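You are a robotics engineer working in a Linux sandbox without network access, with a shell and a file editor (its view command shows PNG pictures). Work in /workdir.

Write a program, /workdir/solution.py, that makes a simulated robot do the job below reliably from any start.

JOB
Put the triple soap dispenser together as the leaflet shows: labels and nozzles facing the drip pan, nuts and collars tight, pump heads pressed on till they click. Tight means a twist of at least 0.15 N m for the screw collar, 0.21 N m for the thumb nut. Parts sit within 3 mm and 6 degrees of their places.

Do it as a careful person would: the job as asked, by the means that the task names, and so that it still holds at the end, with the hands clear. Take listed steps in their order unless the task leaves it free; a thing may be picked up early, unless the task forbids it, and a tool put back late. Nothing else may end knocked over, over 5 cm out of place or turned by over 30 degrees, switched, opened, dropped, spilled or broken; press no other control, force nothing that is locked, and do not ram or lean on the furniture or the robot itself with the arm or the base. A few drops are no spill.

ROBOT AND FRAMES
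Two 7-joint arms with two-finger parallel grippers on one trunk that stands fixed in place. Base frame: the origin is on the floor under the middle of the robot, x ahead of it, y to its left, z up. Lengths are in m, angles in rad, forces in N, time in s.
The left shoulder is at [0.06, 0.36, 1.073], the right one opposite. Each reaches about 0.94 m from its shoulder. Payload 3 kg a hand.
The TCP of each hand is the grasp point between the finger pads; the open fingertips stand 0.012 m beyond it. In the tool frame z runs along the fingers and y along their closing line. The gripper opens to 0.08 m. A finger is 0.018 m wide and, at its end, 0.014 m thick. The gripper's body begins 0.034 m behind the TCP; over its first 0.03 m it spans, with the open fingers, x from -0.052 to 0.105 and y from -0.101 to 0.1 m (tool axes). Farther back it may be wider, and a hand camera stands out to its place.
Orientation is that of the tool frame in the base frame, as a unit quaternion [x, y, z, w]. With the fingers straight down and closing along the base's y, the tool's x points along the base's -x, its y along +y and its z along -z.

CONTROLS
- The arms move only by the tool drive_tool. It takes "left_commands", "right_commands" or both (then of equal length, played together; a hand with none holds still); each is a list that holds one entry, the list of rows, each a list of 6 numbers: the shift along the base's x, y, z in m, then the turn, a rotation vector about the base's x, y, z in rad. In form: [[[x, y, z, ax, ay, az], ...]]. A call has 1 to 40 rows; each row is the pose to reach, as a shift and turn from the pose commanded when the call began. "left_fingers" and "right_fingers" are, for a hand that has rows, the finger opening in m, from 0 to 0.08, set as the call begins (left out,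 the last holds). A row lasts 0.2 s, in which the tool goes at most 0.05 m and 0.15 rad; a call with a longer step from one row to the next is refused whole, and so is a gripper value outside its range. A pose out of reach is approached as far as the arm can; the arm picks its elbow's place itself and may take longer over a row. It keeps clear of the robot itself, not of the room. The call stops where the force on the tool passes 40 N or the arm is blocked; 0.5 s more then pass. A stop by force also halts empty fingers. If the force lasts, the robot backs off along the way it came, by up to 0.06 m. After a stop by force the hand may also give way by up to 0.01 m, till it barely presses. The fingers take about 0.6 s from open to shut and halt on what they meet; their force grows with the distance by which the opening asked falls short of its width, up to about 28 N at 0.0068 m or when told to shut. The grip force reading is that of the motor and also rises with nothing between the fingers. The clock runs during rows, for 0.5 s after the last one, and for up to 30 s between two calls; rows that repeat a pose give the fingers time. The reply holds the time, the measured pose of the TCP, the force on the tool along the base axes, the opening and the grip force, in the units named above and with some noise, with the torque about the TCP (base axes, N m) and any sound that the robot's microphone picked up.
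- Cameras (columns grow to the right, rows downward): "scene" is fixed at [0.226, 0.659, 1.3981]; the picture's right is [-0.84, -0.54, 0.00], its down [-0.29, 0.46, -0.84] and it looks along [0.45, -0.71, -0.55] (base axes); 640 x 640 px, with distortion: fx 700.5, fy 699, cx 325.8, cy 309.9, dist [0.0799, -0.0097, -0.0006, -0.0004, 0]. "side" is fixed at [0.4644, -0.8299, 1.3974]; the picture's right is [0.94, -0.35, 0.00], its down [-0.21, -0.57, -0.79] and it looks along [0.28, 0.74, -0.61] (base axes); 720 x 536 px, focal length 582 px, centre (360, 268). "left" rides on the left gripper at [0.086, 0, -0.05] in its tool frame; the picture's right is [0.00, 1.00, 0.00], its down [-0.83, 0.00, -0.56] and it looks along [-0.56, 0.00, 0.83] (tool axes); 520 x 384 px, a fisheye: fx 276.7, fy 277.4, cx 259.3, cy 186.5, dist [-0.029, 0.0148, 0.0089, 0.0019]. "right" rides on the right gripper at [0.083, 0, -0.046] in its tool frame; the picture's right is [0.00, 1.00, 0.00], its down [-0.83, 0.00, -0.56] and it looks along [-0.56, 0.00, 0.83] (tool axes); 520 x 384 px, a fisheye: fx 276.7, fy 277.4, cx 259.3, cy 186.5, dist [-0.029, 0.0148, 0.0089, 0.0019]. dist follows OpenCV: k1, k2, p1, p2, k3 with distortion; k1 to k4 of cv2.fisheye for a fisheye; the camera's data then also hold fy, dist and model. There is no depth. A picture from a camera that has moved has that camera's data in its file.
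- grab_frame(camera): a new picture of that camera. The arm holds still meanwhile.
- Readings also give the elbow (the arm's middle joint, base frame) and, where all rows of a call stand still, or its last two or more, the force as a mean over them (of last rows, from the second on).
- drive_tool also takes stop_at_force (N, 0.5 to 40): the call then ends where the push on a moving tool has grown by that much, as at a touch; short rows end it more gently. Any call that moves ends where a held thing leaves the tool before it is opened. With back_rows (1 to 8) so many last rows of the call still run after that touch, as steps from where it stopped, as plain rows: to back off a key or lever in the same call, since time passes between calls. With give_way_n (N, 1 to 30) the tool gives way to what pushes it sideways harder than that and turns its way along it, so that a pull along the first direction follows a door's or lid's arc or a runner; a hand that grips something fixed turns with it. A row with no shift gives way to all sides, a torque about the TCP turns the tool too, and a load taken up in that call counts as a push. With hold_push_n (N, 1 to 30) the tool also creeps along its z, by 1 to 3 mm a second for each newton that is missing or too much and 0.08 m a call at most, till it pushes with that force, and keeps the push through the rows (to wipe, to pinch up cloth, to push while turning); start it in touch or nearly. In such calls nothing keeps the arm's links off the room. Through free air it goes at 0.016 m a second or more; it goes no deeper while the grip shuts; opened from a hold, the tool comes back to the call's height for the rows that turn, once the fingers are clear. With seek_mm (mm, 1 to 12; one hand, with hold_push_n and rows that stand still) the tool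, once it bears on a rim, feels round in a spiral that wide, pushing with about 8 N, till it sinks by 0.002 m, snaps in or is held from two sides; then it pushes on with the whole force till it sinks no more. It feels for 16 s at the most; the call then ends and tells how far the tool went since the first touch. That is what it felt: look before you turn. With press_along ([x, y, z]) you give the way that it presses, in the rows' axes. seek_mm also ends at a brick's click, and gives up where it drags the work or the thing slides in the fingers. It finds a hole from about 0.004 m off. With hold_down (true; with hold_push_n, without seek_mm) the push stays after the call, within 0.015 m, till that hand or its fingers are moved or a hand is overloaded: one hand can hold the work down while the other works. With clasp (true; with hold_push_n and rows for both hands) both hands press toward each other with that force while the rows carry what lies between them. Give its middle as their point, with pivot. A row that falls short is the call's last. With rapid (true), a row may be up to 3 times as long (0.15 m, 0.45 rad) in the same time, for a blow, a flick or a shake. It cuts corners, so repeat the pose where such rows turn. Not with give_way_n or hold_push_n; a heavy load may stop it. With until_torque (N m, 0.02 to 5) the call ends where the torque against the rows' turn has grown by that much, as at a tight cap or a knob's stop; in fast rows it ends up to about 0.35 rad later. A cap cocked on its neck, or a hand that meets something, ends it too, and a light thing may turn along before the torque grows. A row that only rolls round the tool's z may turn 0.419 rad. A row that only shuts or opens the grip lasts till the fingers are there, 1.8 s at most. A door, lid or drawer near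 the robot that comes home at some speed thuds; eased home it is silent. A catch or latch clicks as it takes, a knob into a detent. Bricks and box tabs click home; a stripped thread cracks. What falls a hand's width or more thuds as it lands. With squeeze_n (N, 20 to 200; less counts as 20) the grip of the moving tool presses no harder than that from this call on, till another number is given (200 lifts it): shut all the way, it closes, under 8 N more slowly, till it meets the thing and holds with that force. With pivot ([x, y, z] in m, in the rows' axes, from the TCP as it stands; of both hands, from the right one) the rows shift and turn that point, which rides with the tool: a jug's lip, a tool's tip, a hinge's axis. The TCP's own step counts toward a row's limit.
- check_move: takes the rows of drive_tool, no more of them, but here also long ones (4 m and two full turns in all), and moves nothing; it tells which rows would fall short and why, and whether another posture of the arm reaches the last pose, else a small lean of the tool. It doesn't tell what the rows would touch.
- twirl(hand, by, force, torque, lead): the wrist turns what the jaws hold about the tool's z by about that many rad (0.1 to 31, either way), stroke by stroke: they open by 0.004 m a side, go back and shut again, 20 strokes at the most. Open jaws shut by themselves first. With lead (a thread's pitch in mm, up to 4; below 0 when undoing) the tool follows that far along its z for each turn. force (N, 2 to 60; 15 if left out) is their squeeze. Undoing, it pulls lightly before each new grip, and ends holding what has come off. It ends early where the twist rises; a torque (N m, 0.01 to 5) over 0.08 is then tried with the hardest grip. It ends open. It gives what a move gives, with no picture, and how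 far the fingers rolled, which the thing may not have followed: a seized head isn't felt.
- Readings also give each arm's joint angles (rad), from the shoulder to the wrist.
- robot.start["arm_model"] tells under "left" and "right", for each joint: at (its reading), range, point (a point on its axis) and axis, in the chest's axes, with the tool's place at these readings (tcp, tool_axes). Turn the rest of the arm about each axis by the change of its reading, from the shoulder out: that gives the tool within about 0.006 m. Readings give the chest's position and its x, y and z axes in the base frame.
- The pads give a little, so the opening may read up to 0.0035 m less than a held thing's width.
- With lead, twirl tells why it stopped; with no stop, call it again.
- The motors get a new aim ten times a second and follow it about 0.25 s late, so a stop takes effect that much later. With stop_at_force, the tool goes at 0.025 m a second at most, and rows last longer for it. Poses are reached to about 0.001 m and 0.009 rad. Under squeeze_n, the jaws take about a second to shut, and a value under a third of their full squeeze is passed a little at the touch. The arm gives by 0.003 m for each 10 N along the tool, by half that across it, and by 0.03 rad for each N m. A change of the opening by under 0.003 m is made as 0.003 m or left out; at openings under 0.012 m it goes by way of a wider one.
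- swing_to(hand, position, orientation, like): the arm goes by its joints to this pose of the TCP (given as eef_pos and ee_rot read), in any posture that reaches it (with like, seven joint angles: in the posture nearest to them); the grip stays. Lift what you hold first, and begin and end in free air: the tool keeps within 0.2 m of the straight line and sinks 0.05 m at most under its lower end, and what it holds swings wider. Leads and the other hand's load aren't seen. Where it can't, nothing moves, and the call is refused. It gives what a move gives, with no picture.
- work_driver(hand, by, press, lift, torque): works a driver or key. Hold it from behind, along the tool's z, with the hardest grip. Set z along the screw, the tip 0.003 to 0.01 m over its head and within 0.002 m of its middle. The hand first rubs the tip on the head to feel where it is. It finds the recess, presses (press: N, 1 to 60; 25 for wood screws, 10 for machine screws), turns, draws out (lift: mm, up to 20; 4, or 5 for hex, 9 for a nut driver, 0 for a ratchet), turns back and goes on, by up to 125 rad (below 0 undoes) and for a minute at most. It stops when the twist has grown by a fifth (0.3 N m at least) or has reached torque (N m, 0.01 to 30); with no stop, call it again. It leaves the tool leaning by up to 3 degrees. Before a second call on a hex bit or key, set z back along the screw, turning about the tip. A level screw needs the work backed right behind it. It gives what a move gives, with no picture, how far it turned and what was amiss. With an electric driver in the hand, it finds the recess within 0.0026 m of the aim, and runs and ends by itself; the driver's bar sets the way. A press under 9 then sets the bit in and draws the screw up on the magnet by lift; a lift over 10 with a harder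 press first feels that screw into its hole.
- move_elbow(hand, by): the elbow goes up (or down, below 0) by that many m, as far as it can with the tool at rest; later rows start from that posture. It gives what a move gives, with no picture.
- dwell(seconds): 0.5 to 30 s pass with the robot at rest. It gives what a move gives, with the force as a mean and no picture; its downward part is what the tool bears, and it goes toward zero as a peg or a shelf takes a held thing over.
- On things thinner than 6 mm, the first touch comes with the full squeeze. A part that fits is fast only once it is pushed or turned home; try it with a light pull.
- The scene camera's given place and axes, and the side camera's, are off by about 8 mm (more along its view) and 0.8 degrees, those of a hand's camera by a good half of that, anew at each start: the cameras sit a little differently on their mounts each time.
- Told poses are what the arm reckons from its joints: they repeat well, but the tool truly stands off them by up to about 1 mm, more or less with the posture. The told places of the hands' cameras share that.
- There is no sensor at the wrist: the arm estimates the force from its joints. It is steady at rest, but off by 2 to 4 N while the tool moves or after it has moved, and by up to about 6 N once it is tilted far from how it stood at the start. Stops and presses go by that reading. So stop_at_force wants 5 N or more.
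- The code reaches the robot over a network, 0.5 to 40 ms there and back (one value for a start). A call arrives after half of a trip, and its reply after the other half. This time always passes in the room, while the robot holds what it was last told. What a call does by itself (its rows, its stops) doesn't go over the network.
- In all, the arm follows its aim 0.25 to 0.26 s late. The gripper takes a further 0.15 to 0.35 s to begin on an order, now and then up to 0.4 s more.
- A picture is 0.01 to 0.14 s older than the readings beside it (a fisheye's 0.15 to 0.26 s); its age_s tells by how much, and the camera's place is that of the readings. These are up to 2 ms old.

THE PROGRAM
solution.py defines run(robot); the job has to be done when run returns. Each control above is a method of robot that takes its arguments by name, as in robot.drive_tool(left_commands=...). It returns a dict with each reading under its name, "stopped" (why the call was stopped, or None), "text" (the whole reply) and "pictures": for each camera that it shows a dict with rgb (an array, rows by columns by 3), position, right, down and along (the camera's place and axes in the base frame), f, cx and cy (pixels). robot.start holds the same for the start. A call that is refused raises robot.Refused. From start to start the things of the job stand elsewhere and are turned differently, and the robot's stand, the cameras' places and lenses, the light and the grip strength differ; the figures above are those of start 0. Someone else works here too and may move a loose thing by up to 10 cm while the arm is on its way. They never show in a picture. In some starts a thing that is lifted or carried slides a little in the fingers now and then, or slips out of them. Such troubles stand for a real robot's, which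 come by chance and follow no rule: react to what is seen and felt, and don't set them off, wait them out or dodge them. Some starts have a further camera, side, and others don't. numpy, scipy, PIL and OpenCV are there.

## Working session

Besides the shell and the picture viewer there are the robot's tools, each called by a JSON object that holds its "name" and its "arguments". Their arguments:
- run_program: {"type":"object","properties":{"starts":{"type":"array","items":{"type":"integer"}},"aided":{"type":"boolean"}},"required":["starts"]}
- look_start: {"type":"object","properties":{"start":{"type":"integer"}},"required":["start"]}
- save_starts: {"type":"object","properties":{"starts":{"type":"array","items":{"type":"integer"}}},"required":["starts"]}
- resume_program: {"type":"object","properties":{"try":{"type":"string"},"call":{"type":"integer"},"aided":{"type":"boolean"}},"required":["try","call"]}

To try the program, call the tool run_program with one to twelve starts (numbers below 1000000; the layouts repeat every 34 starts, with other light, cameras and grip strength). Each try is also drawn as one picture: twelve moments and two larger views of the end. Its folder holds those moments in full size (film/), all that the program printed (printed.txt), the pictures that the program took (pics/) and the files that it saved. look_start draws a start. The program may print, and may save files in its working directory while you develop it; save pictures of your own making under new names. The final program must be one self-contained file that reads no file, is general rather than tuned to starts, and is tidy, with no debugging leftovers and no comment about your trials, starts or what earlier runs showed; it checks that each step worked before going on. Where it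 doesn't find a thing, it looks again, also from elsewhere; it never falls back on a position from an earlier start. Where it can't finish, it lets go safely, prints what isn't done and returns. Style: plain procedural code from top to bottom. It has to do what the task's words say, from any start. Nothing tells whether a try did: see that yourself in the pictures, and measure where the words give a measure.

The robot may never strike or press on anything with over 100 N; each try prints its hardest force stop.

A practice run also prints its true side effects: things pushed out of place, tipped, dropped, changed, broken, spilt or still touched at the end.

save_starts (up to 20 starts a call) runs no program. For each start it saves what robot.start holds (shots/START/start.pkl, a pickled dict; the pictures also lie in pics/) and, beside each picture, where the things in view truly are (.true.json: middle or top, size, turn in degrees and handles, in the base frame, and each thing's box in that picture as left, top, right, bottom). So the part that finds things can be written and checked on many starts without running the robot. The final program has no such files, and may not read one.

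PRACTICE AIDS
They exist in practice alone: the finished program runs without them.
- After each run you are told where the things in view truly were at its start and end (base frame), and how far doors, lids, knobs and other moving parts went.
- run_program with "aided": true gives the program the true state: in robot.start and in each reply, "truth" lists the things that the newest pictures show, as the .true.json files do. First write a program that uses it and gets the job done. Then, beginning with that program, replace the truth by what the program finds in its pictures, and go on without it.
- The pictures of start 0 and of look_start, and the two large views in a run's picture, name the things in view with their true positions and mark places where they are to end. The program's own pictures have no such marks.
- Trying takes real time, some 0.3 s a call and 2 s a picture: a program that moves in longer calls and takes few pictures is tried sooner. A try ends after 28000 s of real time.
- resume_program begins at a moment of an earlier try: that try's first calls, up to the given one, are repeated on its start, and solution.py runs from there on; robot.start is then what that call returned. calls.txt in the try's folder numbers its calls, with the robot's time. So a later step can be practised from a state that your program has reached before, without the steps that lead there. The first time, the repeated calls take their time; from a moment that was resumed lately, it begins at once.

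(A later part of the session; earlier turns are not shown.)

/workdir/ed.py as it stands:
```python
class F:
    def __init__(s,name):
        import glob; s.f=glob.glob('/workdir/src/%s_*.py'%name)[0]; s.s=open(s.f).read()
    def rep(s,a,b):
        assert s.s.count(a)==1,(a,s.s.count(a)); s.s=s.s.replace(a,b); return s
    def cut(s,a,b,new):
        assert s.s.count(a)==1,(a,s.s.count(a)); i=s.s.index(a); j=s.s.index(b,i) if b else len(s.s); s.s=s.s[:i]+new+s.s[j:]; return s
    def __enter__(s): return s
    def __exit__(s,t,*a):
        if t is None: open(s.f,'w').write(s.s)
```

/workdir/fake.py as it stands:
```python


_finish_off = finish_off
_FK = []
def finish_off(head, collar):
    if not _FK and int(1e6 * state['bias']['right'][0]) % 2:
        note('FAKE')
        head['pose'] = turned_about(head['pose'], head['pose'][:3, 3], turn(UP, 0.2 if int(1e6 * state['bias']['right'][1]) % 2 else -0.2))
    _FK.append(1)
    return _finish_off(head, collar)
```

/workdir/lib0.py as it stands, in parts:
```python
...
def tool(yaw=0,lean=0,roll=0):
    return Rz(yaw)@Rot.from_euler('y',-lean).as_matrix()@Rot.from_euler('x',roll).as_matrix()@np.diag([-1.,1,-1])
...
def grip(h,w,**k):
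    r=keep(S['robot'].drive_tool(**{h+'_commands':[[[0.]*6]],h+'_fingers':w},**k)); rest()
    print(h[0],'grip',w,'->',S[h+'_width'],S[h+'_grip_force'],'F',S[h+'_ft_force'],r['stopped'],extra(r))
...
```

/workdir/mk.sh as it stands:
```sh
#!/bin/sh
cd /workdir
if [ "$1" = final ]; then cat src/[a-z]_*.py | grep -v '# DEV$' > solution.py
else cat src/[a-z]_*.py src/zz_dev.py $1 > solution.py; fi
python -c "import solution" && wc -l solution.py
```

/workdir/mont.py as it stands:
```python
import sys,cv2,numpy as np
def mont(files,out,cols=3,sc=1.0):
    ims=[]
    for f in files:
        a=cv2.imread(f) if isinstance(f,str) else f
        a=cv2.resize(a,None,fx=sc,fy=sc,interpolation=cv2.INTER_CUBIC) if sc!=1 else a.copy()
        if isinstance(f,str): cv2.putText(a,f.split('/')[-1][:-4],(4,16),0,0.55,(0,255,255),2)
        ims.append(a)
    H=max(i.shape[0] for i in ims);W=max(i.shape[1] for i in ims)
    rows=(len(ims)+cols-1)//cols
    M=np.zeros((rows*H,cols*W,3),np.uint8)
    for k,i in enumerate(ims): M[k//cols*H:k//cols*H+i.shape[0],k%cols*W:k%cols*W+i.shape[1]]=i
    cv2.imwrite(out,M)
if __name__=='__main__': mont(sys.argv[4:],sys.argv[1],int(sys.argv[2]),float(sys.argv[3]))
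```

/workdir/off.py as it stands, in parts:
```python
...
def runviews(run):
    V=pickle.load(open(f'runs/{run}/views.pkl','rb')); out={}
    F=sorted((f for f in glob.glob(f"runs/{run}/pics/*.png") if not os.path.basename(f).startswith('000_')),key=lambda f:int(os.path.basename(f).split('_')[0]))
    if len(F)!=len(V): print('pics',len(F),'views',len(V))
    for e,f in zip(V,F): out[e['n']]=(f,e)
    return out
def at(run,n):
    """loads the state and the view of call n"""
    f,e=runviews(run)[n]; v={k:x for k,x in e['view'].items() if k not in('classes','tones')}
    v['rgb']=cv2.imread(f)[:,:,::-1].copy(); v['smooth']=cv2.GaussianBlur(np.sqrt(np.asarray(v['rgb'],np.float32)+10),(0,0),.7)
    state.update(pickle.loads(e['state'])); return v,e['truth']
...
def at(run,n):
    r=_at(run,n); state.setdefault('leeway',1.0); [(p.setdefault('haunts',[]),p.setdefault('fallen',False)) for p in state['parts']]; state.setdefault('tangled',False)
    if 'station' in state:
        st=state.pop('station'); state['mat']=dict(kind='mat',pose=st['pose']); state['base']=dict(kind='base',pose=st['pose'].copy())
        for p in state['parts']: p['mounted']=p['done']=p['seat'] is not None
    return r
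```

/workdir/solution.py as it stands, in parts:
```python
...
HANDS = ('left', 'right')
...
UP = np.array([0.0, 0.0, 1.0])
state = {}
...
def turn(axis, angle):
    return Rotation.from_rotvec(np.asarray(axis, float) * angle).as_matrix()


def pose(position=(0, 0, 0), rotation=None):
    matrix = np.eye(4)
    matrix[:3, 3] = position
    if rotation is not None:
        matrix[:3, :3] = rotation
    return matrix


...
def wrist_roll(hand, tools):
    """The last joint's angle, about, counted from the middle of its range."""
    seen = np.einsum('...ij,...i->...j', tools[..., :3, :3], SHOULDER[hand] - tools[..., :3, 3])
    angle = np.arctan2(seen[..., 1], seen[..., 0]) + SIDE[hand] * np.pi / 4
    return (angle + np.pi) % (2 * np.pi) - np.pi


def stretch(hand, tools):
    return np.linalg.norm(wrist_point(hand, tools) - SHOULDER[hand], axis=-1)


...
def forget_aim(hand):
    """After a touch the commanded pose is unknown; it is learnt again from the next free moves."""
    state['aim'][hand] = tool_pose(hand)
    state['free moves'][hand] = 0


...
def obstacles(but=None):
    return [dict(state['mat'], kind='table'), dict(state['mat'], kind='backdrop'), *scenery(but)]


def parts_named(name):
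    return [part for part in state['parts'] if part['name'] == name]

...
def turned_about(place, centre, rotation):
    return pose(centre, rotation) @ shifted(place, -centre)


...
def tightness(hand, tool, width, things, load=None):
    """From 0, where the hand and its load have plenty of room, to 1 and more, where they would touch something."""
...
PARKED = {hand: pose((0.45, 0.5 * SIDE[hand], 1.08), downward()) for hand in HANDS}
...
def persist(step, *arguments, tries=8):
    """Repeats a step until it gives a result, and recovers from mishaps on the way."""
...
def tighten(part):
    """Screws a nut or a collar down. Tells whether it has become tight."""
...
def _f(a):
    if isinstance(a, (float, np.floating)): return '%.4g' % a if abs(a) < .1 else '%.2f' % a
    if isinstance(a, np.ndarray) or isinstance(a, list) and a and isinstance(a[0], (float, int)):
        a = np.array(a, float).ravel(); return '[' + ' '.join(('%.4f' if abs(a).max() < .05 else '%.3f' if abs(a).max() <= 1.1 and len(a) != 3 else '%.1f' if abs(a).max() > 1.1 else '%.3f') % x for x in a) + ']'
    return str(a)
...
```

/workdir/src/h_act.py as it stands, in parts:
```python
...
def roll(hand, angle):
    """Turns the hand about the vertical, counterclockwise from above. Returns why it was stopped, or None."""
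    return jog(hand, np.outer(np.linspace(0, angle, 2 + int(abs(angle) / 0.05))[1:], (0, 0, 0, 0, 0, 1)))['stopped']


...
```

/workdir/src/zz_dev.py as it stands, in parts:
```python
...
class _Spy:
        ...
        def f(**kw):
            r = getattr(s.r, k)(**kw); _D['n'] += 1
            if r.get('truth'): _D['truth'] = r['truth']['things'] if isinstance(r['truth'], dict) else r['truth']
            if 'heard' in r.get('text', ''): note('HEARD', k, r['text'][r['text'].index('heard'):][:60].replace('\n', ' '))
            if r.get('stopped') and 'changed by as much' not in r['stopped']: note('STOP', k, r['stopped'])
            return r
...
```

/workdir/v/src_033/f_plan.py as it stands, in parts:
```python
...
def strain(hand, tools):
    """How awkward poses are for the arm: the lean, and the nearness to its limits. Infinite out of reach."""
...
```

```bash
cd /workdir; cat off.py; cat > mock.py <<'E'
from off import *
import solution as S
class R:
    class Refused(Exception): pass
    def __init__(s): s.w={'left':.08,'right':.08}; s.p={h:S.PARKED[h].copy() for h in HANDS}; s.k=0; s.n=0
    def rd(s,**o):
        d=dict(t=0,stopped=None,text='',**o)
        for h in HANDS: d.update({h+'_eef_pos':s.p[h][:3,3].copy(),h+'_ee_rot':Rotation.from_matrix(s.p[h][:3,:3]).as_quat(),h+'_width':s.w[h],h+'_ft_force':[0,0,0],h+'_ft_torque':[0,0,0],h+'_grip_force':0,h+'_joint angles':[0,0,0,2,0,1,0]})
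        return d
    def drive_tool(s,**k):
        s.n+=1
        for h in HANDS:
            if h+'_commands' in k:
                rows=np.array(k[h+'_commands'][0]); assert len(rows)<=40 and all(type(x) is float for r in k[h+'_commands'][0] for x in r)
                d=np.diff(np.vstack([np.zeros(6),rows]),axis=0); assert np.linalg.norm(d[:,:3],axis=1).max()<=.05 and np.linalg.norm(d[:,3:],axis=1).max()<.42,d
                r=rows[-1]; s.p[h]=pose(s.p[h][:3,3]+r[:3],turn(r[3:],1)@s.p[h][:3,:3])
                if h+'_fingers' in k: s.w[h]=k[h+'_fingers'] or s.shut
                elif abs(r[5])==.09:
                    s.k+=1
                    if s.k%14==0: s.w[h]+=.001
        return s.rd()
    def twirl(s,**k): d=s.rd(); d.update({'fingers rolled':10,'stopped':'torque asked for'}); return d
E
cat > t61.py <<'E'
from mock import *
run='033_start50'; Rv=runviews(run); v,T=at(run,max(Rv))
r=R(); r.shut=.035; state['robot']=r; state['readings']=r.rd()
for h in HANDS: S.forget_aim(h)
S.note=lambda *a: print(*[S._f(x) for x in a]) if a[0][0]!='F' or a[0]=='F open' else None
S.confirm=lambda *a: None; S.check_base=lambda *a: state.update({'base doubted':False}); S.look=lambda h: None
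H=sorted(parts_named('head'),key=lambda p:p['pose'][1,3]); C=sorted(parts_named('collar'),key=lambda p:p['pose'][1,3])
_m=S.firm_up
def fu(hand,tool,grip):
    th=S.obstacles(cur)
    print(hand,tool[:3,3].round(4),[round(S.tightness(hand,S.turned_about(tool,tool[:3,3],turn(UP,-a)),grip['open'],th),2) for a in (0,.45,.9)],S.wrist_roll(hand,tool),S.stretch(hand,tool))
    return _m(hand,tool,grip)
S.firm_up=fu
for h,c in zip(H,C):
    cur=c; c['done']=False; S.persist(S.finish_off,h,c)
for cur in parts_named('nut'):
    r.shut=.027; print(S.tighten(cur))
E
python t61.py
```

```text
import os; os.path.exists('/workdir/v/o.png') and os.remove('/workdir/v/o.png')
import glob,json,os,pickle,time,sys
src=''.join(open(f).read() for f in sorted(glob.glob('/workdir/src/[a-y]_*.py')))
exec(compile(src,'src','exec'))
np.set_printoptions(suppress=True,linewidth=200,precision=4)
CAM={'left':np.array([.086,0,-.05]),'right':np.array([.083,0,-.046])}
RC=np.array([[0,1,0],[-.829,0,-.559],[-.559,0,.829]]).T
def loadview(f,width=.08):
    p=json.load(open(f[:-4]+'.json')); p['rgb']=cv2.imread(f)[:,:,::-1].copy(); h=f[:-4].split('_')[-1]
    v=make_view(h,p,None,width); R=v['told'][:3,:3]@RC.T; v['tool']=pose(v['told'][:3,3]-R@CAM[h],R); v['name']=f
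    return v
def survey(s):
    return {h:[loadview(f) for f in sorted(glob.glob(f'runs/014_start{s}/pics/*{h}.png'))[1:]] for h in HANDS}
STARTS=[0,2,3,4,11,14,16,19,24,25,28,32]
def truth(s):
    T={}
    for f in glob.glob(f'shots/{s%34}/pics/*.true.json'):
        for t in json.load(open(f))['things']: T[(t['name'],tuple(t['centre']))]=t
    return list(T.values())
def y0of(s): return [t for t in truth(s) if t['name']=='lock bar'][0]['centre'][1]
def draw(view,things,others=(),sc=3,crop=None,found=False):
    a=cv2.resize(view['rgb'][:,:,::-1],None,fx=sc,fy=sc,interpolation=cv2.INTER_CUBIC); allp=[]
    for t in things:
        eye=camera_pose(view)[:3,3]; sp=max(.001,.008*np.linalg.norm(eye-t['pose'][:3,3]))
        S=edge_samples(t['kind'],apply(np.linalg.inv(t['pose']),eye),sp); P=apply(t['pose'],S[:,:3]); P=P[visible(view,P,[*things,*others])]
        uv=(project(view,P)+.5)*sc-.5; allp.append(uv)
        for q in uv: cv2.circle(a,(int(round(q[0])),int(round(q[1]))),1 if sc>2 else 0,(0,0,255),-1)
    if crop:
        c=allp[0].mean(0) if len(allp[0]) else (0,0); a=cv2.getRectSubPix(a,(crop,crop),(float(round(c[0])),float(round(c[1]))))
    return a
state['mount']={h:np.zeros(6) for h in HANDS}
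from mont import mont
KIND={'flask':'flask','pump':'pump','bar':'bar','pan':'pan','grate':'grate','collar':'collar','head':'head','nut':'nut'}
MID={'flask':(0,0,.058),'pump':(0,0,-.035),'bar':(0,0,.003),'pan':(0,0,.009),'grate':(0,0,.014),'collar':(0,0,.0085),'head':(-.02,0,.01),'nut':(0,0,.0085)}
def true_thing(t,dy=np.zeros(3)):
    k=t['name'].split()[-1]; R=turn(UP,np.radians(t['yaw']+90))
    return dict(kind=k,name=t['name'].replace(' flask','') if k=='flask' else k,pose=pose(np.array(t['centre'])-R@MID[k]+dy,R),tilt=t['tilt'])
def setup(s):
    C=pickle.load(open('v/cal2.pkl','rb'))
    for h in HANDS: state['mount'][h]=C[s,h][1]
    return {h:dict(kind='station',pose=C[s,h][2]) for h in HANDS}
def runviews(run):
    V=pickle.load(open(f'runs/{run}/views.pkl','rb')); out={}
    F=sorted((f for f in glob.glob(f"runs/{run}/pics/*.png") if not os.path.basename(f).startswith('000_')),key=lambda f:int(os.path.basename(f).split('_')[0]))
    if len(F)!=len(V): print('pics',len(F),'views',len(V))
    for e,f in zip(V,F): out[e['n']]=(f,e)
    return out
def at(run,n):
    """loads the state and the view of call n"""
    f,e=runviews(run)[n]; v={k:x for k,x in e['view'].items() if k not in('classes','tones')}
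    v['rgb']=cv2.imread(f)[:,:,::-1].copy(); v['smooth']=cv2.GaussianBlur(np.sqrt(np.asarray(v['rgb'],np.float32)+10),(0,0),.7)
    state.update(pickle.loads(e['state'])); return v,e['truth']
def note(*a): print(*a)
def against_truth(p): return ''
_at=at
def at(run,n):
    r=_at(run,n); state.setdefault('leeway',1.0); [(p.setdefault('haunts',[]),p.setdefault('fallen',False)) for p in state['parts']]; state.setdefault('tangled',False)
    if 'station' in state:
        st=state.pop('station'); state['mat']=dict(kind='mat',pose=st['pose']); state['base']=dict(kind='base',pose=st['pose'].copy())
        for p in state['parts']: p['mounted']=p['done']=p['seat'] is not None
    return rTraceback (most recent call last):
  File "/workdir/t61.py", line 4, in <module>
    for h in HANDS: S.forget_aim(h)
                    ~~~~~~~~~~~~^^^
  File "/workdir/solution.py", line 147, in forget_aim
    state['aim'][hand] = tool_pose(hand)
                         ~~~~~~~~~^^^^^^
  File "/workdir/solution.py", line 87, in tool_pose
    readings = state['readings']
               ~~~~~^^^^^^^^^^^^
KeyError: 'readings'
```

```bash
cd /workdir; sed -i 's/^import solution as S/import off as S/' mock.py; sed -i "s/^S.note=.*/S.twist_truth=lambda t:''; S.note=lambda *a: print(*a) if a[0][0]!='F' or a[0]=='F open' else None/" t61.py; python t61.py
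```

```text
finish 1.7251357407701178 False 
left [0.7655 0.03   0.8863] [np.float64(0.83), np.float64(0.83), np.float64(0.84)] -1.4676285514426741 0.6911764265816799
F open False 
F open False 
finish 1.7251357407701178 True 
finish -1.4547880167878053 False 
left [0.7664 0.1009 0.8862] [np.float64(0.8), np.float64(0.83), np.float64(0.78)] -1.5536599739532804 0.6647434292750882
F open False 
F open False 
finish -1.4547880167878053 True 
finish 2.061982735236986 False 
left [0.7655 0.1701 0.8862] [np.float64(0.78), np.float64(0.77), np.float64(0.77)] 1.499274112295394 0.6429548432291475
F open False 
F open False 
finish 2.061982735236986 True 
twirl nut torque asked for 10 [-0.  0.  0.]
left [0.7654 0.2302 0.8739] [np.float64(0.85), np.float64(1.04), np.float64(1.38)] 2.015622767595503 0.6293434447556365
F open False 
F open False 
True
twirl nut torque asked for 10 [0. 0. 0.]
right [ 0.7647 -0.0305  0.8745] [np.float64(0.78), np.float64(0.9), np.float64(0.91)] -2.268956016336211 0.6899627259526281
F open False 
F open False 
True
```

```bash
cd /workdir; cat > e_a.py <<'E'
from ed import F
with F('h') as f:
    f.rep('''        cost = strain(hand, tool) + 0.3 * (hand != state['hand']) + 0.05 * abs(wrist_roll(hand, tool))
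''','''        stroke = np.array([tool, tool @ pose(rotation=turn(UP, STROKE))])
        cost = strain(hand, stroke).max() + 0.3 * (hand != state['hand']) + 0.05 * abs(wrist_roll(hand, stroke)).max()
''')
    f.rep('''# How far a part goes down from''','''# The longest turn of the fingers on a collar that keeps them off the nozzles.
STROKE = 0.9
# How far a part goes down from''')
    f.rep("roll(hand, -0.09)","roll(hand, -STROKE / 10)")
    f.rep("grip, 0.45)","grip, STROKE / 2)")
E
PYTHONPATH=. python e_a.py; python t61.py | grep -v "^F"; ./mk.sh fake.py
```

```text
finish 1.7251357407701178 False 
left [0.7655 0.03   0.8863] [np.float64(0.83), np.float64(0.83), np.float64(0.84)] 1.673964102147119 0.6911764265816799
finish 1.7251357407701178 True 
finish -1.4547880167878053 False 
left [0.7664 0.1009 0.8862] [np.float64(0.8), np.float64(0.83), np.float64(0.78)] 1.5879326796365127 0.6647434292750882
finish -1.4547880167878053 True 
finish 2.061982735236986 False 
left [0.7655 0.1701 0.8862] [np.float64(0.78), np.float64(0.77), np.float64(0.77)] 1.499274112295394 0.6429548432291475
finish 2.061982735236986 True 
twirl nut torque asked for 10 [-0.  0.  0.]
left [0.7654 0.2302 0.8739] [np.float64(0.85), np.float64(1.04), np.float64(1.38)] 2.015622767595503 0.6293434447556365
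True
twirl nut torque asked for 10 [ 0. -0.  0.]
right [ 0.7647 -0.0305  0.8745] [np.float64(0.94), np.float64(1.11), np.float64(1.12)] 0.8726366372535814 0.6899627259526281
True
2055 solution.py
```

{"name": "run_program", "arguments": {"starts": [136,137,138,139,140,141,142,147,152,153], "aided": true}}

```text
start 136: the program ran to its end; ended at 1918 s after 938 calls; force stops 0; side effects: none; picture: runs/036_start136/film.png
truly, at the start (base frame, m): shampoo flask middle [0.854, 0.127, 0.807], turned -107.0 degrees; dip tube pump middle [0.654, -0.323, 0.818], turned -90.0 degrees; conditioner flask middle [0.68, 0.339, 0.764], turned -4.0 degrees; dip tube pump middle [0.72, -0.323, 0.818], turned -90.0 degrees; body wash flask middle [0.719, 0.107, 0.807], turned -154.0 degrees; dip tube pump middle [0.786, -0.323, 0.818], turned -90.0 degrees; lock bar middle [0.848, -0.1, 0.764], turned -90.0 degrees; drip pan middle [0.605, 0.0, 0.758], turned -90.0 degrees; drip grate middle [0.605, -0.214, 0.773], turned -90.0 degrees; screw collar middle [0.636, 0.201, 0.757], turned -60.0 degrees; pump head middle [0.631, -0.442, 0.759], turned -103.0 degrees; screw collar middle [0.739, 0.268, 0.757], turned 119.0 degrees; pump head middle [0.727, -0.401, 0.759], turned -177.0 degrees; screw collar middle [0.804, 0.227, 0.757], turned -163.0 degrees; pump head middle [0.81, -0.39, 0.759], turned -90.0 degrees; thumb nut middle [0.669, -0.38, 0.757], turned 27.0 degrees
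truly, at the end (base frame, m): shampoo flask middle [0.765, -0.03, 0.819], turned -91.0 degrees; dip tube pump middle [0.765, -0.03, 0.842], turned -157.0 degrees; conditioner flask middle [0.765, -0.1, 0.819], turned -91.0 degrees; dip tube pump middle [0.765, -0.1, 0.842], turned 125.0 degrees; body wash flask middle [0.765, -0.17, 0.819], turned -91.0 degrees; dip tube pump middle [0.765, -0.17, 0.842], turned -161.0 degrees; lock bar middle [0.765, -0.1, 0.856], turned 90.0 degrees; drip pan middle [0.703, -0.1, 0.77], turned -90.0 degrees; drip grate middle [0.703, -0.101, 0.779], turned 90.0 degrees; screw collar middle [0.765, -0.17, 0.873], turned -165.0 degrees; pump head middle [0.745, -0.099, 0.905], turned -92.0 degrees; screw collar middle [0.765, -0.03, 0.873], turned -156.0 degrees; pump head middle [0.745, -0.03, 0.905], turned -90.0 degrees; screw collar middle [0.765, -0.1, 0.873], turned 81.0 degrees; pump head middle [0.745, -0.169, 0.905], turned -92.0 degrees; thumb nut middle [0.765, 0.03, 0.868], turned -14.0 degrees
seated 17 calls 938 real 2937

start 137: the program ran to its end; ended at 2015 s after 1029 calls; force stops 0; side effects: none; picture: runs/036_start137/film.png
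truly, at the start (base frame, m): shampoo flask middle [0.834, 0.21, 0.807], turned -37.0 degrees; dip tube pump middle [0.654, -0.223, 0.818], turned -90.0 degrees; conditioner flask middle [0.635, 0.225, 0.807], turned -96.0 degrees; dip tube pump middle [0.72, -0.223, 0.818], turned -90.0 degrees; body wash flask middle [0.719, 0.2, 0.807], turned 150.0 degrees; dip tube pump middle [0.786, -0.223, 0.818], turned -90.0 degrees; lock bar middle [0.848, 0.0, 0.764], turned -90.0 degrees; drip pan middle [0.605, 0.1, 0.758], turned -90.0 degrees; drip grate middle [0.605, -0.114, 0.773], turned -90.0 degrees; screw collar middle [0.677, 0.342, 0.757], turned -131.0 degrees; pump head middle [0.63, -0.29, 0.759], turned -90.0 degrees; screw collar middle [0.761, 0.294, 0.757], turned -27.0 degrees; pump head middle [0.72, -0.29, 0.759], turned -90.0 degrees; screw collar middle [0.824, 0.336, 0.757], turned -29.0 degrees; pump head middle [0.822, -0.289, 0.759], turned -15.0 degrees; thumb nut middle [0.689, -0.336, 0.757], turned 31.0 degrees
truly, at the end (base frame, m): shampoo flask middle [0.765, 0.07, 0.819], turned -90.0 degrees; dip tube pump middle [0.765, 0.07, 0.842], turned -171.0 degrees; conditioner flask middle [0.764, 0.0, 0.819], turned -91.0 degrees; dip tube pump middle [0.765, 0.001, 0.842], turned -116.0 degrees; body wash flask middle [0.765, -0.07, 0.819], turned -91.0 degrees; dip tube pump middle [0.764, -0.071, 0.842], turned 115.0 degrees; lock bar middle [0.765, 0.001, 0.856], turned 90.0 degrees; drip pan middle [0.704, 0.001, 0.77], turned -90.0 degrees; drip grate middle [0.705, 0.0, 0.779], turned -90.0 degrees; screw collar middle [0.765, 0.07, 0.873], turned -1.0 degrees; pump head middle [0.745, -0.067, 0.905], turned -102.0 degrees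; screw collar middle [0.764, 0.0, 0.873], turned -177.0 degrees; pump head middle [0.745, 0.001, 0.905], turned -91.0 degrees; screw collar middle [0.765, -0.07, 0.873], turned -60.0 degrees; pump head middle [0.745, 0.07, 0.905], turned -90.0 degrees; thumb nut middle [0.765, -0.13, 0.868], turned -10.0 degrees
98 t181 MISHAP the pan slipped out of the fingers
668 t1450 MISHAP the collar is not where it was
seated 17 calls 1029 real 2971

start 138: the program ran to its end; ended at 2119 s after 1109 calls; force stops 0; side effects: none; picture: runs/036_start138/film.png
truly, at the start (base frame, m): shampoo flask middle [0.839, 0.448, 0.764], turned -93.0 degrees; dip tube pump middle [0.654, -0.223, 0.818], turned -90.0 degrees; conditioner flask middle [0.773, 0.442, 0.764], turned -23.0 degrees; dip tube pump middle [0.72, -0.223, 0.818], turned -90.0 degrees; body wash flask middle [0.85, 0.218, 0.807], turned 0.0 degrees; dip tube pump middle [0.786, -0.223, 0.818], turned -90.0 degrees; lock bar middle [0.848, 0.0, 0.764], turned -90.0 degrees; drip pan middle [0.58, 0.121, 0.758], turned -90.0 degrees; drip grate middle [0.605, -0.114, 0.773], turned -90.0 degrees; screw collar middle [0.651, 0.25, 0.757], turned 28.0 degrees; pump head middle [0.621, -0.273, 0.759], turned -89.0 degrees; screw collar middle [0.761, 0.299, 0.757], turned -37.0 degrees; pump head middle [0.697, -0.292, 0.759], turned 176.0 degrees; screw collar middle [0.82, 0.315, 0.757], turned -90.0 degrees; pump head middle [0.81, -0.29, 0.759], turned -90.0 degrees; thumb nut middle [0.638, -0.343, 0.757], turned 170.0 degrees
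truly, at the end (base frame, m): shampoo flask middle [0.765, 0.07, 0.819], turned -91.0 degrees; dip tube pump middle [0.765, 0.07, 0.842], turned -13.0 degrees; conditioner flask middle [0.765, 0.0, 0.819], turned -91.0 degrees; dip tube pump middle [0.766, 0.0, 0.842], turned -3.0 degrees; body wash flask middle [0.765, -0.07, 0.819], turned -91.0 degrees; dip tube pump middle [0.765, -0.07, 0.842], turned -159.0 degrees; lock bar middle [0.765, 0.001, 0.856], turned 90.0 degrees; drip pan middle [0.702, 0.0, 0.77], turned -90.0 degrees; drip grate middle [0.702, 0.0, 0.779], turned -90.0 degrees; screw collar middle [0.765, 0.07, 0.873], turned -29.0 degrees; pump head middle [0.745, -0.071, 0.905], turned -89.0 degrees; screw collar middle [0.765, 0.0, 0.873], turned 167.0 degrees; pump head middle [0.745, 0.071, 0.905], turned -92.0 degrees; screw collar middle [0.765, -0.07, 0.873], turned -149.0 degrees; pump head middle [0.746, 0.0, 0.905], turned -92.0 degrees; thumb nut middle [0.765, 0.13, 0.868], turned 86.0 degrees
seated 17 calls 1109 real 3030

start 139: the program ran to its end; ended at 1942 s after 983 calls; force stops 0; side effects: none; picture: runs/036_start139/film.png
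truly, at the start (base frame, m): shampoo flask middle [0.733, -0.002, 0.807], turned -39.0 degrees; dip tube pump middle [0.654, -0.423, 0.818], turned -90.0 degrees; conditioner flask middle [0.856, 0.021, 0.807], turned -35.0 degrees; dip tube pump middle [0.72, -0.423, 0.818], turned -90.0 degrees; body wash flask middle [0.696, 0.251, 0.764], turned 157.0 degrees; dip tube pump middle [0.786, -0.423, 0.818], turned -90.0 degrees; lock bar middle [0.848, -0.2, 0.764], turned -90.0 degrees; drip pan middle [0.605, -0.1, 0.758], turned -90.0 degrees; drip grate middle [0.605, -0.314, 0.773], turned -90.0 degrees; screw collar middle [0.648, 0.121, 0.757], turned -57.0 degrees; pump head middle [0.63, -0.49, 0.759], turned -90.0 degrees; screw collar middle [0.736, 0.088, 0.757], turned -36.0 degrees; pump head middle [0.72, -0.49, 0.759], turned -90.0 degrees; screw collar middle [0.815, 0.124, 0.757], turned -162.0 degrees; pump head middle [0.639, -0.548, 0.759], turned -40.0 degrees; thumb nut middle [0.72, -0.55, 0.757], turned -90.0 degrees
truly, at the end (base frame, m): shampoo flask middle [0.764, -0.13, 0.819], turned -91.0 degrees; dip tube pump middle [0.764, -0.13, 0.842], turned 130.0 degrees; conditioner flask middle [0.764, -0.199, 0.819], turned -91.0 degrees; dip tube pump middle [0.764, -0.2, 0.842], turned 126.0 degrees; body wash flask middle [0.764, -0.27, 0.819], turned -91.0 degrees; dip tube pump middle [0.763, -0.27, 0.842], turned -151.0 degrees; lock bar middle [0.764, -0.199, 0.856], turned 90.0 degrees; drip pan middle [0.702, -0.2, 0.77], turned -90.0 degrees; drip grate middle [0.703, -0.199, 0.779], turned 90.0 degrees; screw collar middle [0.764, -0.27, 0.873], turned 76.0 degrees; pump head middle [0.743, -0.269, 0.905], turned -92.0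 degrees; screw collar middle [0.764, -0.199, 0.873], turned 38.0 degrees; pump head middle [0.743, -0.199, 0.905], turned -92.0 degrees; screw collar middle [0.764, -0.13, 0.873], turned -151.0 degrees; pump head middle [0.744, -0.129, 0.905], turned -91.0 degrees; thumb nut middle [0.764, -0.33, 0.868], turned 105.0 degrees
722 t1598 MISHAP the head is not where it was
seated 17 calls 983 real 2964

start 140: the program ran to its end; ended at 2055 s after 1019 calls; force stops 0; side effects: none; picture: runs/036_start140/film.png
truly, at the start (base frame, m): shampoo flask middle [0.62, 0.509, 0.764], turned -171.0 degrees; dip tube pump middle [0.654, -0.173, 0.818], turned -90.0 degrees; conditioner flask middle [0.849, 0.276, 0.807], turned 60.0 degrees; dip tube pump middle [0.72, -0.173, 0.818], turned -90.0 degrees; body wash flask middle [0.814, 0.467, 0.801], turned 25.0 degrees; dip tube pump middle [0.786, -0.173, 0.818], turned -90.0 degrees; lock bar middle [0.848, 0.05, 0.764], turned -90.0 degrees; drip pan middle [0.554, 0.175, 0.757], turned -96.0 degrees; drip grate middle [0.605, -0.064, 0.773], turned -90.0 degrees; screw collar middle [0.7, 0.315, 0.757], turned 58.0 degrees; pump head middle [0.629, -0.301, 0.759], turned -134.0 degrees; screw collar middle [0.733, 0.404, 0.757], turned -64.0 degrees; pump head middle [0.71, -0.228, 0.759], turned 83.0 degrees; screw collar middle [0.82, 0.365, 0.757], turned -90.0 degrees; pump head middle [0.81, -0.24, 0.759], turned -90.0 degrees; thumb nut middle [0.689, -0.303, 0.757], turned 3.0 degrees
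truly, at the end (base frame, m): shampoo flask middle [0.765, 0.12, 0.819], turned -91.0 degrees; dip tube pump middle [0.765, 0.12, 0.842], turned 166.0 degrees; conditioner flask middle [0.765, 0.05, 0.819], turned -91.0 degrees; dip tube pump middle [0.765, 0.051, 0.842], turned -157.0 degrees; body wash flask middle [0.764, -0.02, 0.819], turned -91.0 degrees; dip tube pump middle [0.764, -0.02, 0.842], turned -149.0 degrees; lock bar middle [0.765, 0.05, 0.856], turned -90.0 degrees; drip pan middle [0.703, 0.05, 0.77], turned -90.0 degrees; drip grate middle [0.703, 0.05, 0.779], turned -90.0 degrees; screw collar middle [0.765, 0.05, 0.873], turned 16.0 degrees; pump head middle [0.745, 0.12, 0.905], turned -90.0 degrees; screw collar middle [0.765, 0.12, 0.873], turned -124.0 degrees; pump head middle [0.744, -0.02, 0.905], turned -90.0 degrees; screw collar middle [0.764, -0.02, 0.873], turned -175.0 degrees; pump head middle [0.744, 0.051, 0.905], turned -92.0 degrees; thumb nut middle [0.765, 0.18, 0.868], turned -174.0 degrees
286 t467 MISHAP the nut is not where it was
seated 17 calls 1019 real 2987

start 141: the program ran to its end; ended at 2010 s after 1033 calls; force stops 0; side effects: none; picture: runs/036_start141/film.png
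truly, at the start (base frame, m): shampoo flask middle [0.826, 0.198, 0.807], turned -112.0 degrees; dip tube pump middle [0.654, -0.223, 0.818], turned -90.0 degrees; conditioner flask middle [0.635, 0.225, 0.807], turned -96.0 degrees; dip tube pump middle [0.72, -0.223, 0.818], turned -90.0 degrees; body wash flask middle [0.728, 0.225, 0.807], turned -87.0 degrees; dip tube pump middle [0.786, -0.223, 0.818], turned -90.0 degrees; lock bar middle [0.848, 0.0, 0.764], turned -90.0 degrees; drip pan middle [0.605, 0.1, 0.758], turned -90.0 degrees; drip grate middle [0.605, -0.114, 0.773], turned -90.0 degrees; screw collar middle [0.692, 0.347, 0.757], turned 172.0 degrees; pump head middle [0.63, -0.29, 0.759], turned -90.0 degrees; screw collar middle [0.75, 0.293, 0.757], turned -157.0 degrees; pump head middle [0.72, -0.29, 0.759], turned -90.0 degrees; screw collar middle [0.817, 0.366, 0.757], turned -100.0 degrees; pump head middle [0.66, -0.353, 0.759], turned 169.0 degrees; thumb nut middle [0.81, -0.289, 0.757], turned -141.0 degrees
truly, at the end (base frame, m): shampoo flask middle [0.765, 0.07, 0.819], turned -91.0 degrees; dip tube pump middle [0.765, 0.07, 0.842], turned 144.0 degrees; conditioner flask middle [0.765, 0.001, 0.819], turned -91.0 degrees; dip tube pump middle [0.765, 0.001, 0.842], turned 178.0 degrees; body wash flask middle [0.765, -0.07, 0.819], turned -91.0 degrees; dip tube pump middle [0.765, -0.069, 0.842], turned -162.0 degrees; lock bar middle [0.764, 0.001, 0.856], turned 90.0 degrees; drip pan middle [0.703, 0.0, 0.77], turned -90.0 degrees; drip grate middle [0.705, 0.001, 0.779], turned -90.0 degrees; screw collar middle [0.765, 0.07, 0.873], turned 111.0 degrees; pump head middle [0.745, -0.065, 0.905], turned -101.0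 degrees; screw collar middle [0.765, 0.001, 0.873], turned 84.0 degrees; pump head middle [0.745, 0.001, 0.905], turned -91.0 degrees; screw collar middle [0.765, -0.07, 0.873], turned 161.0 degrees; pump head middle [0.745, 0.07, 0.905], turned -91.0 degrees; thumb nut middle [0.765, 0.13, 0.868], turned 82.0 degrees
89 t168 MISHAP the pan is not where it was
seated 17 calls 1033 real 3030

start 142: the program ran to its end; ended at 4042 s after 2129 calls; force stops 2, the hardest at 40 N; side effects: none; picture: runs/036_start142/film.png
truly, at the start (base frame, m): shampoo flask middle [0.709, 0.44, 0.764], turned -128.0 degrees; dip tube pump middle [0.654, -0.223, 0.818], turned -90.0 degrees; conditioner flask middle [0.635, 0.225, 0.807], turned -96.0 degrees; dip tube pump middle [0.72, -0.223, 0.818], turned -90.0 degrees; body wash flask middle [0.716, 0.203, 0.807], turned 54.0 degrees; dip tube pump middle [0.786, -0.223, 0.818], turned -90.0 degrees; lock bar middle [0.848, 0.0, 0.764], turned -90.0 degrees; drip pan middle [0.605, 0.1, 0.758], turned -90.0 degrees; drip grate middle [0.605, -0.114, 0.773], turned -90.0 degrees; screw collar middle [0.65, 0.305, 0.757], turned -72.0 degrees; pump head middle [0.63, -0.29, 0.759], turned -90.0 degrees; screw collar middle [0.822, 0.245, 0.757], turned 137.0 degrees; pump head middle [0.709, -0.296, 0.759], turned 75.0 degrees; screw collar middle [0.82, 0.315, 0.757], turned -90.0 degrees; pump head middle [0.81, -0.29, 0.759], turned -90.0 degrees; thumb nut middle [0.717, -0.372, 0.757], turned -18.0 degrees
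truly, at the end (base frame, m): shampoo flask middle [0.763, 0.069, 0.819], turned -90.0 degrees; dip tube pump middle [0.763, 0.069, 0.842], turned 135.0 degrees; conditioner flask middle [0.763, 0.0, 0.819], turned -90.0 degrees; dip tube pump middle [0.764, 0.0, 0.842], turned 142.0 degrees; body wash flask middle [0.762, -0.07, 0.819], turned -91.0 degrees; dip tube pump middle [0.762, -0.07, 0.842], turned -175.0 degrees; lock bar middle [0.763, 0.0, 0.856], turned 90.0 degrees; drip pan middle [0.701, 0.001, 0.77], turned -90.0 degrees; drip grate middle [0.7, 0.0, 0.779], turned -90.0 degrees; screw collar middle [0.763, 0.0, 0.874], turned -179.0 degrees; pump head middle [0.778, 0.015, 0.894], turned 142.0 degrees; screw collar middle [0.763, 0.069, 0.873], turned 54.0 degrees; pump head middle [0.607, -0.009, 0.758], turned -104.0 degrees; screw collar middle [0.762, -0.07, 0.873], turned 155.0 degrees; pump head middle [0.743, 0.07, 0.905], turned -91.0 degrees; thumb nut middle [0.763, 0.13, 0.868], turned -130.0 degrees
641 t1445 MISHAP the collar is not where it was
845 t1807 MISHAP the head is not where it was
1276 t2504 MISHAP the head did not go into its seat
1288 t2520 MISHAP the head is not where it was
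1374 t2620 MISHAP stopped in row 2 (left hand): the force on the tool passed its
1386 t2636 MISHAP the head is not where it was
1511 t2881 MISHAP the head did not go into its seat
1524 t2901 MISHAP the head is not where it was
1613 t3033 MISHAP the head did not go into its seat
1625 t3052 MISHAP the head is not where it was
1836 t3389 MISHAP the head is nowhere to be seen
1880 t3498 MISHAP the fingers did not close on the head
1905 t3564 MISHAP the head is not where it was
1963 t3666 MISHAP the head slipped out of the fingers
1981 t3688 MISHAP there is no way to move the head
Stopped because there is no way to move the head. Not done: head, head.
seated 15 calls 2129 real 5817

start 147: the program ran to its end; ended at 1969 s after 1013 calls; force stops 0; side effects: none; picture: runs/036_start147/film.png
truly, at the start (base frame, m): shampoo flask middle [0.82, 0.362, 0.802], turned 136.0 degrees; dip tube pump middle [0.654, -0.273, 0.818], turned -90.0 degrees; conditioner flask middle [0.635, 0.175, 0.807], turned -96.0 degrees; dip tube pump middle [0.72, -0.273, 0.818], turned -90.0 degrees; body wash flask middle [0.713, 0.152, 0.807], turned -18.0 degrees; dip tube pump middle [0.786, -0.273, 0.818], turned -90.0 degrees; lock bar middle [0.848, -0.05, 0.764], turned -90.0 degrees; drip pan middle [0.605, 0.05, 0.758], turned -90.0 degrees; drip grate middle [0.605, -0.164, 0.773], turned -90.0 degrees; screw collar middle [0.731, 0.31, 0.757], turned -97.0 degrees; pump head middle [0.63, -0.34, 0.759], turned -90.0 degrees; screw collar middle [0.673, 0.319, 0.757], turned -88.0 degrees; pump head middle [0.72, -0.34, 0.759], turned -90.0 degrees; screw collar middle [0.783, 0.282, 0.757], turned 7.0 degrees; pump head middle [0.75, -0.423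, 0.759], turned 4.0 degrees; thumb nut middle [0.669, -0.384, 0.757], turned 101.0 degrees
truly, at the end (base frame, m): shampoo flask middle [0.765, 0.02, 0.819], turned -91.0 degrees; dip tube pump middle [0.765, 0.021, 0.842], turned -121.0 degrees; conditioner flask middle [0.764, -0.05, 0.819], turned -91.0 degrees; dip tube pump middle [0.765, -0.049, 0.842], turned -176.0 degrees; body wash flask middle [0.764, -0.12, 0.819], turned -91.0 degrees; dip tube pump middle [0.765, -0.119, 0.842], turned -167.0 degrees; lock bar middle [0.765, -0.049, 0.856], turned 90.0 degrees; drip pan middle [0.702, -0.049, 0.77], turned -90.0 degrees; drip grate middle [0.702, -0.05, 0.779], turned -90.0 degrees; screw collar middle [0.765, 0.02, 0.873], turned 96.0 degrees; pump head middle [0.744, -0.119, 0.905], turned -91.0 degrees; screw collar middle [0.764, -0.12, 0.873], turned -8.0 degrees; pump head middle [0.745, -0.049, 0.905], turned -92.0 degrees; screw collar middle [0.764, -0.05, 0.873], turned -23.0 degrees; pump head middle [0.745, 0.021, 0.905], turned -91.0 degrees; thumb nut middle [0.764, -0.18, 0.868], turned 151.0 degrees
89 t166 MISHAP the pan is not where it was
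680 t1460 MISHAP the collar slipped out of the fingers
seated 17 calls 1013 real 2964

start 152: the program ran to its end; ended at 2133 s after 1072 calls; force stops 0; side effects: none; picture: runs/036_start152/film.png
truly, at the start (base frame, m): shampoo flask middle [0.837, 0.513, 0.798], turned 175.0 degrees; dip tube pump middle [0.654, -0.123, 0.818], turned -90.0 degrees; conditioner flask middle [0.635, 0.325, 0.807], turned -96.0 degrees; dip tube pump middle [0.72, -0.123, 0.818], turned -90.0 degrees; body wash flask middle [0.72, 0.339, 0.807], turned -108.0 degrees; dip tube pump middle [0.786, -0.123, 0.818], turned -90.0 degrees; lock bar middle [0.848, 0.1, 0.764], turned -90.0 degrees; drip pan middle [0.55, 0.224, 0.755], turned -90.0 degrees; drip grate middle [0.605, -0.014, 0.773], turned -90.0 degrees; screw collar middle [0.637, 0.401, 0.757], turned 46.0 degrees; pump head middle [0.63, -0.19, 0.759], turned -90.0 degrees; screw collar middle [0.83, 0.363, 0.757], turned -142.0 degrees; pump head middle [0.641, -0.261, 0.759], turned -52.0 degrees; screw collar middle [0.66, 0.464, 0.757], turned -72.0 degrees; pump head middle [0.794, -0.189, 0.759], turned 64.0 degrees; thumb nut middle [0.708, -0.191, 0.757], turned -117.0 degrees
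truly, at the end (base frame, m): shampoo flask middle [0.764, 0.171, 0.819], turned -91.0 degrees; dip tube pump middle [0.764, 0.171, 0.842], turned -164.0 degrees; conditioner flask middle [0.764, 0.101, 0.819], turned -91.0 degrees; dip tube pump middle [0.765, 0.101, 0.842], turned 169.0 degrees; body wash flask middle [0.765, 0.031, 0.819], turned -90.0 degrees; dip tube pump middle [0.764, 0.032, 0.842], turned 154.0 degrees; lock bar middle [0.765, 0.101, 0.856], turned 90.0 degrees; drip pan middle [0.702, 0.1, 0.77], turned -90.0 degrees; drip grate middle [0.704, 0.1, 0.779], turned -90.0 degrees; screw collar middle [0.764, 0.101, 0.873], turned -48.0 degrees; pump head middle [0.745, 0.101, 0.905], turned -91.0 degrees; screw collar middle [0.765, 0.031, 0.873], turned 120.0 degrees; pump head middle [0.744, 0.171, 0.905], turned -89.0 degrees; screw collar middle [0.764, 0.171, 0.873], turned -131.0 degrees; pump head middle [0.744, 0.033, 0.905], turned -92.0 degrees; thumb nut middle [0.764, 0.23, 0.868], turned -66.0 degrees
650 t1426 MISHAP the collar is not where it was
seated 17 calls 1072 real 3131

start 153: the program ran to its end; ended at 2210 s after 1098 calls; force stops 0; side effects: none; picture: runs/036_start153/film.png
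truly, at the start (base frame, m): shampoo flask middle [0.746, 0.458, 0.764], turned 2.0 degrees; dip tube pump middle [0.654, -0.223, 0.818], turned -90.0 degrees; conditioner flask middle [0.635, 0.225, 0.807], turned -96.0 degrees; dip tube pump middle [0.72, -0.223, 0.818], turned -90.0 degrees; body wash flask middle [0.754, 0.225, 0.807], turned 117.0 degrees; dip tube pump middle [0.786, -0.223, 0.818], turned -90.0 degrees; lock bar middle [0.848, 0.0, 0.764], turned -90.0 degrees; drip pan middle [0.605, 0.1, 0.758], turned -90.0 degrees; drip grate middle [0.605, -0.114, 0.773], turned -90.0 degrees; screw collar middle [0.652, 0.295, 0.757], turned 110.0 degrees; pump head middle [0.63, -0.29, 0.759], turned -90.0 degrees; screw collar middle [0.664, 0.369, 0.757], turned -41.0 degrees; pump head middle [0.834, -0.272, 0.759], turned 21.0 degrees; screw collar middle [0.82, 0.315, 0.757], turned -90.0 degrees; pump head middle [0.659, -0.361, 0.759], turned -106.0 degrees; thumb nut middle [0.81, -0.358, 0.758], turned 123.0 degrees
truly, at the end (base frame, m): shampoo flask middle [0.765, 0.07, 0.819], turned -91.0 degrees; dip tube pump middle [0.765, 0.07, 0.842], turned -179.0 degrees; conditioner flask middle [0.764, 0.0, 0.819], turned -91.0 degrees; dip tube pump middle [0.764, 0.0, 0.842], turned -120.0 degrees; body wash flask middle [0.764, -0.07, 0.819], turned -91.0 degrees; dip tube pump middle [0.765, -0.07, 0.842], turned 123.0 degrees; lock bar middle [0.764, -0.001, 0.856], turned 90.0 degrees; drip pan middle [0.703, -0.001, 0.77], turned -90.0 degrees; drip grate middle [0.702, -0.002, 0.779], turned -90.0 degrees; screw collar middle [0.765, 0.07, 0.873], turned 28.0 degrees; pump head middle [0.744, 0.0, 0.905], turned -92.0 degrees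; screw collar middle [0.764, 0.0, 0.873], turned -69.0 degrees; pump head middle [0.745, -0.069, 0.905], turned -94.0 degrees; screw collar middle [0.764, -0.07, 0.873], turned -65.0 degrees; pump head middle [0.745, 0.07, 0.905], turned -92.0 degrees; thumb nut middle [0.764, -0.131, 0.868], turned 15.0 degrees
226 t378 MISHAP the shampoo is not where it was
855 t1874 MISHAP there is no way to move the head
seated 17 calls 1098 real 3239
```

```bash
cd /workdir; cat > t62.py <<'E'
import glob,sys,re
for f in sorted(glob.glob('runs/%s_start*/log.txt'%sys.argv[1])):
    out=[];cur=None
    for l in open(f):
        w=l.split()
        if len(w)<4 or w[2]!='F': continue
        tr=dict((x[0],int(x[1:])) for x in w if re.fullmatch(r'[a-z]-?\d+',x) and x!=w[1])
        rel=tr['c']-tr.get('f',0) if 'c' in tr else tr.get('n')
        if w[3]=='shut': cur=dict(w=[float(w[4])],r=[rel],k='c' if float(w[4])>.03 else 'n')
        elif w[3]=='open':
            d=lambda a,b:(a-b+180)%360-180
            if rel is None or None in cur['r']: out.append('%s%d?'%(cur['k'],len(cur['w'])-1))
            else: out.append('%s%d:%d,%d,%+d%s'%(cur['k'],len(cur['w'])-1,d(cur['r'][0],cur['r'][-1]),d(cur['r'][-2],cur['r'][-1]),d(rel,cur['r'][-1]),'J'*(w[4]=='True')))
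        else: cur['w'].append(float(w[3])); cur['r'].append(rel)
    print(f.split('/')[1][-3:],' '.join(out))
E
echo "kind steps: turned total, turned in last step, change at release"; python t62.py 036; grep " F " runs/036_start138/log.txt | cut -d' ' -f4- | sed -E 's/\[.*\]//' | paste -sd'|' | cut -c1-1700
```

```text
kind steps: turned total, turned in last step, change at release
136 n5? n6:14,1,+0 c9:9,1,-1 c3:9,2,+0 c7:27,2,+0 c4:1,0,+0 c5:1,1,+0 c2:1,0,+0
137 n2:0,0,+0 n8? c3:3,0,+0 c3:5,1,+0 c3:5,1,+1 c4:-1,0,+0 c6:1,1,+0 c2:0,0,+0
138 n3? n7:5,0,+0 c5:8,0,+0 c6:11,1,+0 c3:3,1,+1 c8:6,0,+0 c2:1,1,+0 c6:14,0,+1
139 n7:5,1,+0 n4? c4:9,2,+0 c5:10,0,+0 c6:0,0,+0 c6:1,0,+0 c6:0,0,+0 c1:0,0,+0
140 n2? n9:7,0,+0 c3:7,1,+1 c7:4,0,+0 c6:3,0,+0 c6:1,1,+1 c4:1,0,+0 c3:1,1,+1
141 n8? n9:12,0,+0 c9:12,1,+0 c9:11,1,+0 c3:9,1,+1 c4:1,0,+0 c5:1,0,+0 c7:3,0,+0
142 n4? n7:4,1,+0 c4:10,0,+0 c3:1,1,+1 c7:5,0,+0
147 n5:13,1,+0 n8? c7:10,1,+0 c4:6,0,+0 c7:13,1,+1 c10:40,1,+1 c3:3,0,+0 c4:2,1,+0 c3:1,0,+0
152 n8? n2:6,2,+0 c8:7,0,+0 c5:12,1,+1 c7:16,2,+1 c10:48,5,-1 c5:5,0,+0 c2:1,0,+0 c4:1,0,+0
153 n2:4,1,+0 n7? c3:6,2,+1 c3:6,2,+1 c5:5,0,+0 c5:1,1,+0 c6:2,0,+1 c6:1,0,+1 c8:9,1,+0
shut 0.0262  -0.17 |0.0262 0.35 |0.0265 0.31 |0.0269 0.25 |open False |shut 0.0272  0.14 n91|0.0272 0.41 n91|0.0272 0.30 n91|0.0269 0.17 n91|0.0262 0.17 n91|0.0262 0.53 n90|0.0262 0.70 n86|0.0269 0.47 n86|open False n86|shut 0.035  -0.15 c-135 f-91 p-159|0.035 0.14 c-139 f-92 p-160|0.0343 -0.03 c-139 f-92 p-160|0.034 0.35 c-141 f-92 p-160|0.0343 0.47 c-144 f-92 p-160|0.035 0.29 c-144 f-92 p-160|open False c-143 f-91 p-159|shut 0.0354  0.02 c179 f-91 p-3|0.0354 0.24 c174 f-92 p-3|0.0354 0.26 c172 f-92 p-3|0.0347 0.15 c172 f-92 p-3|0.034 0.42 c172 f-92 p-4|0.034 0.52 c168 f-92 p-4|0.0347 0.53 c167 f-92 p-4|open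 False c168 f-91 p-3|shut 0.035  0.13 c-22 f-89 p-11|0.035 0.52 c-27 f-92 p-14|0.0354 0.47 c-27 f-92 p-14|0.0357 0.44 c-28 f-92 p-14|open False c-26 f-91 p-13|shut 0.035  0.08 c-144 f-92 h-89 p-160|0.0354 0.34 c-146 f-92 h-89 p-160|0.0354 0.23 c-146 f-92 h-90 p-160|0.0354 0.24 c-147 f-92 h-90 p-160|0.035 0.23 c-147 f-92 h-90 p-160|0.0343 -0.02 c-147 f-92 h-90 p-160|0.034 0.41 c-148 f-92 h-90 p-161|0.0343 0.46 c-150 f-92 h-90 p-161|0.035 0.37 c-150 f-92 h-90 p-161|open False c-149 f-91 h-89 p-159|shut 0.034  -0.14 c169 f-90 h-91 p-2|0.034 0.43 c167 f-92 h-93 p-4|0.0347 0.35 c166 f-92 h-93 p-4|open False c167 f-91 h-92 p-3|shut 0.0343  0.07 c-15 f-90 h-91 p-12|0.0343 0.03 c-19 f-92 h-93 p-14|0.034 0.12 c-21 f-92 h-93 p-14|0.034 0.43 c-25 f-92 h-93 p-14|0.034 0.57 c-29 f-92 h-94 p-15|0.0343 0.62 c-31 f-92 h-94 p-15|0.035 0.56 c-31 f-92 h-94 p-15|open False c-29 f-91 h-92 p-13
```

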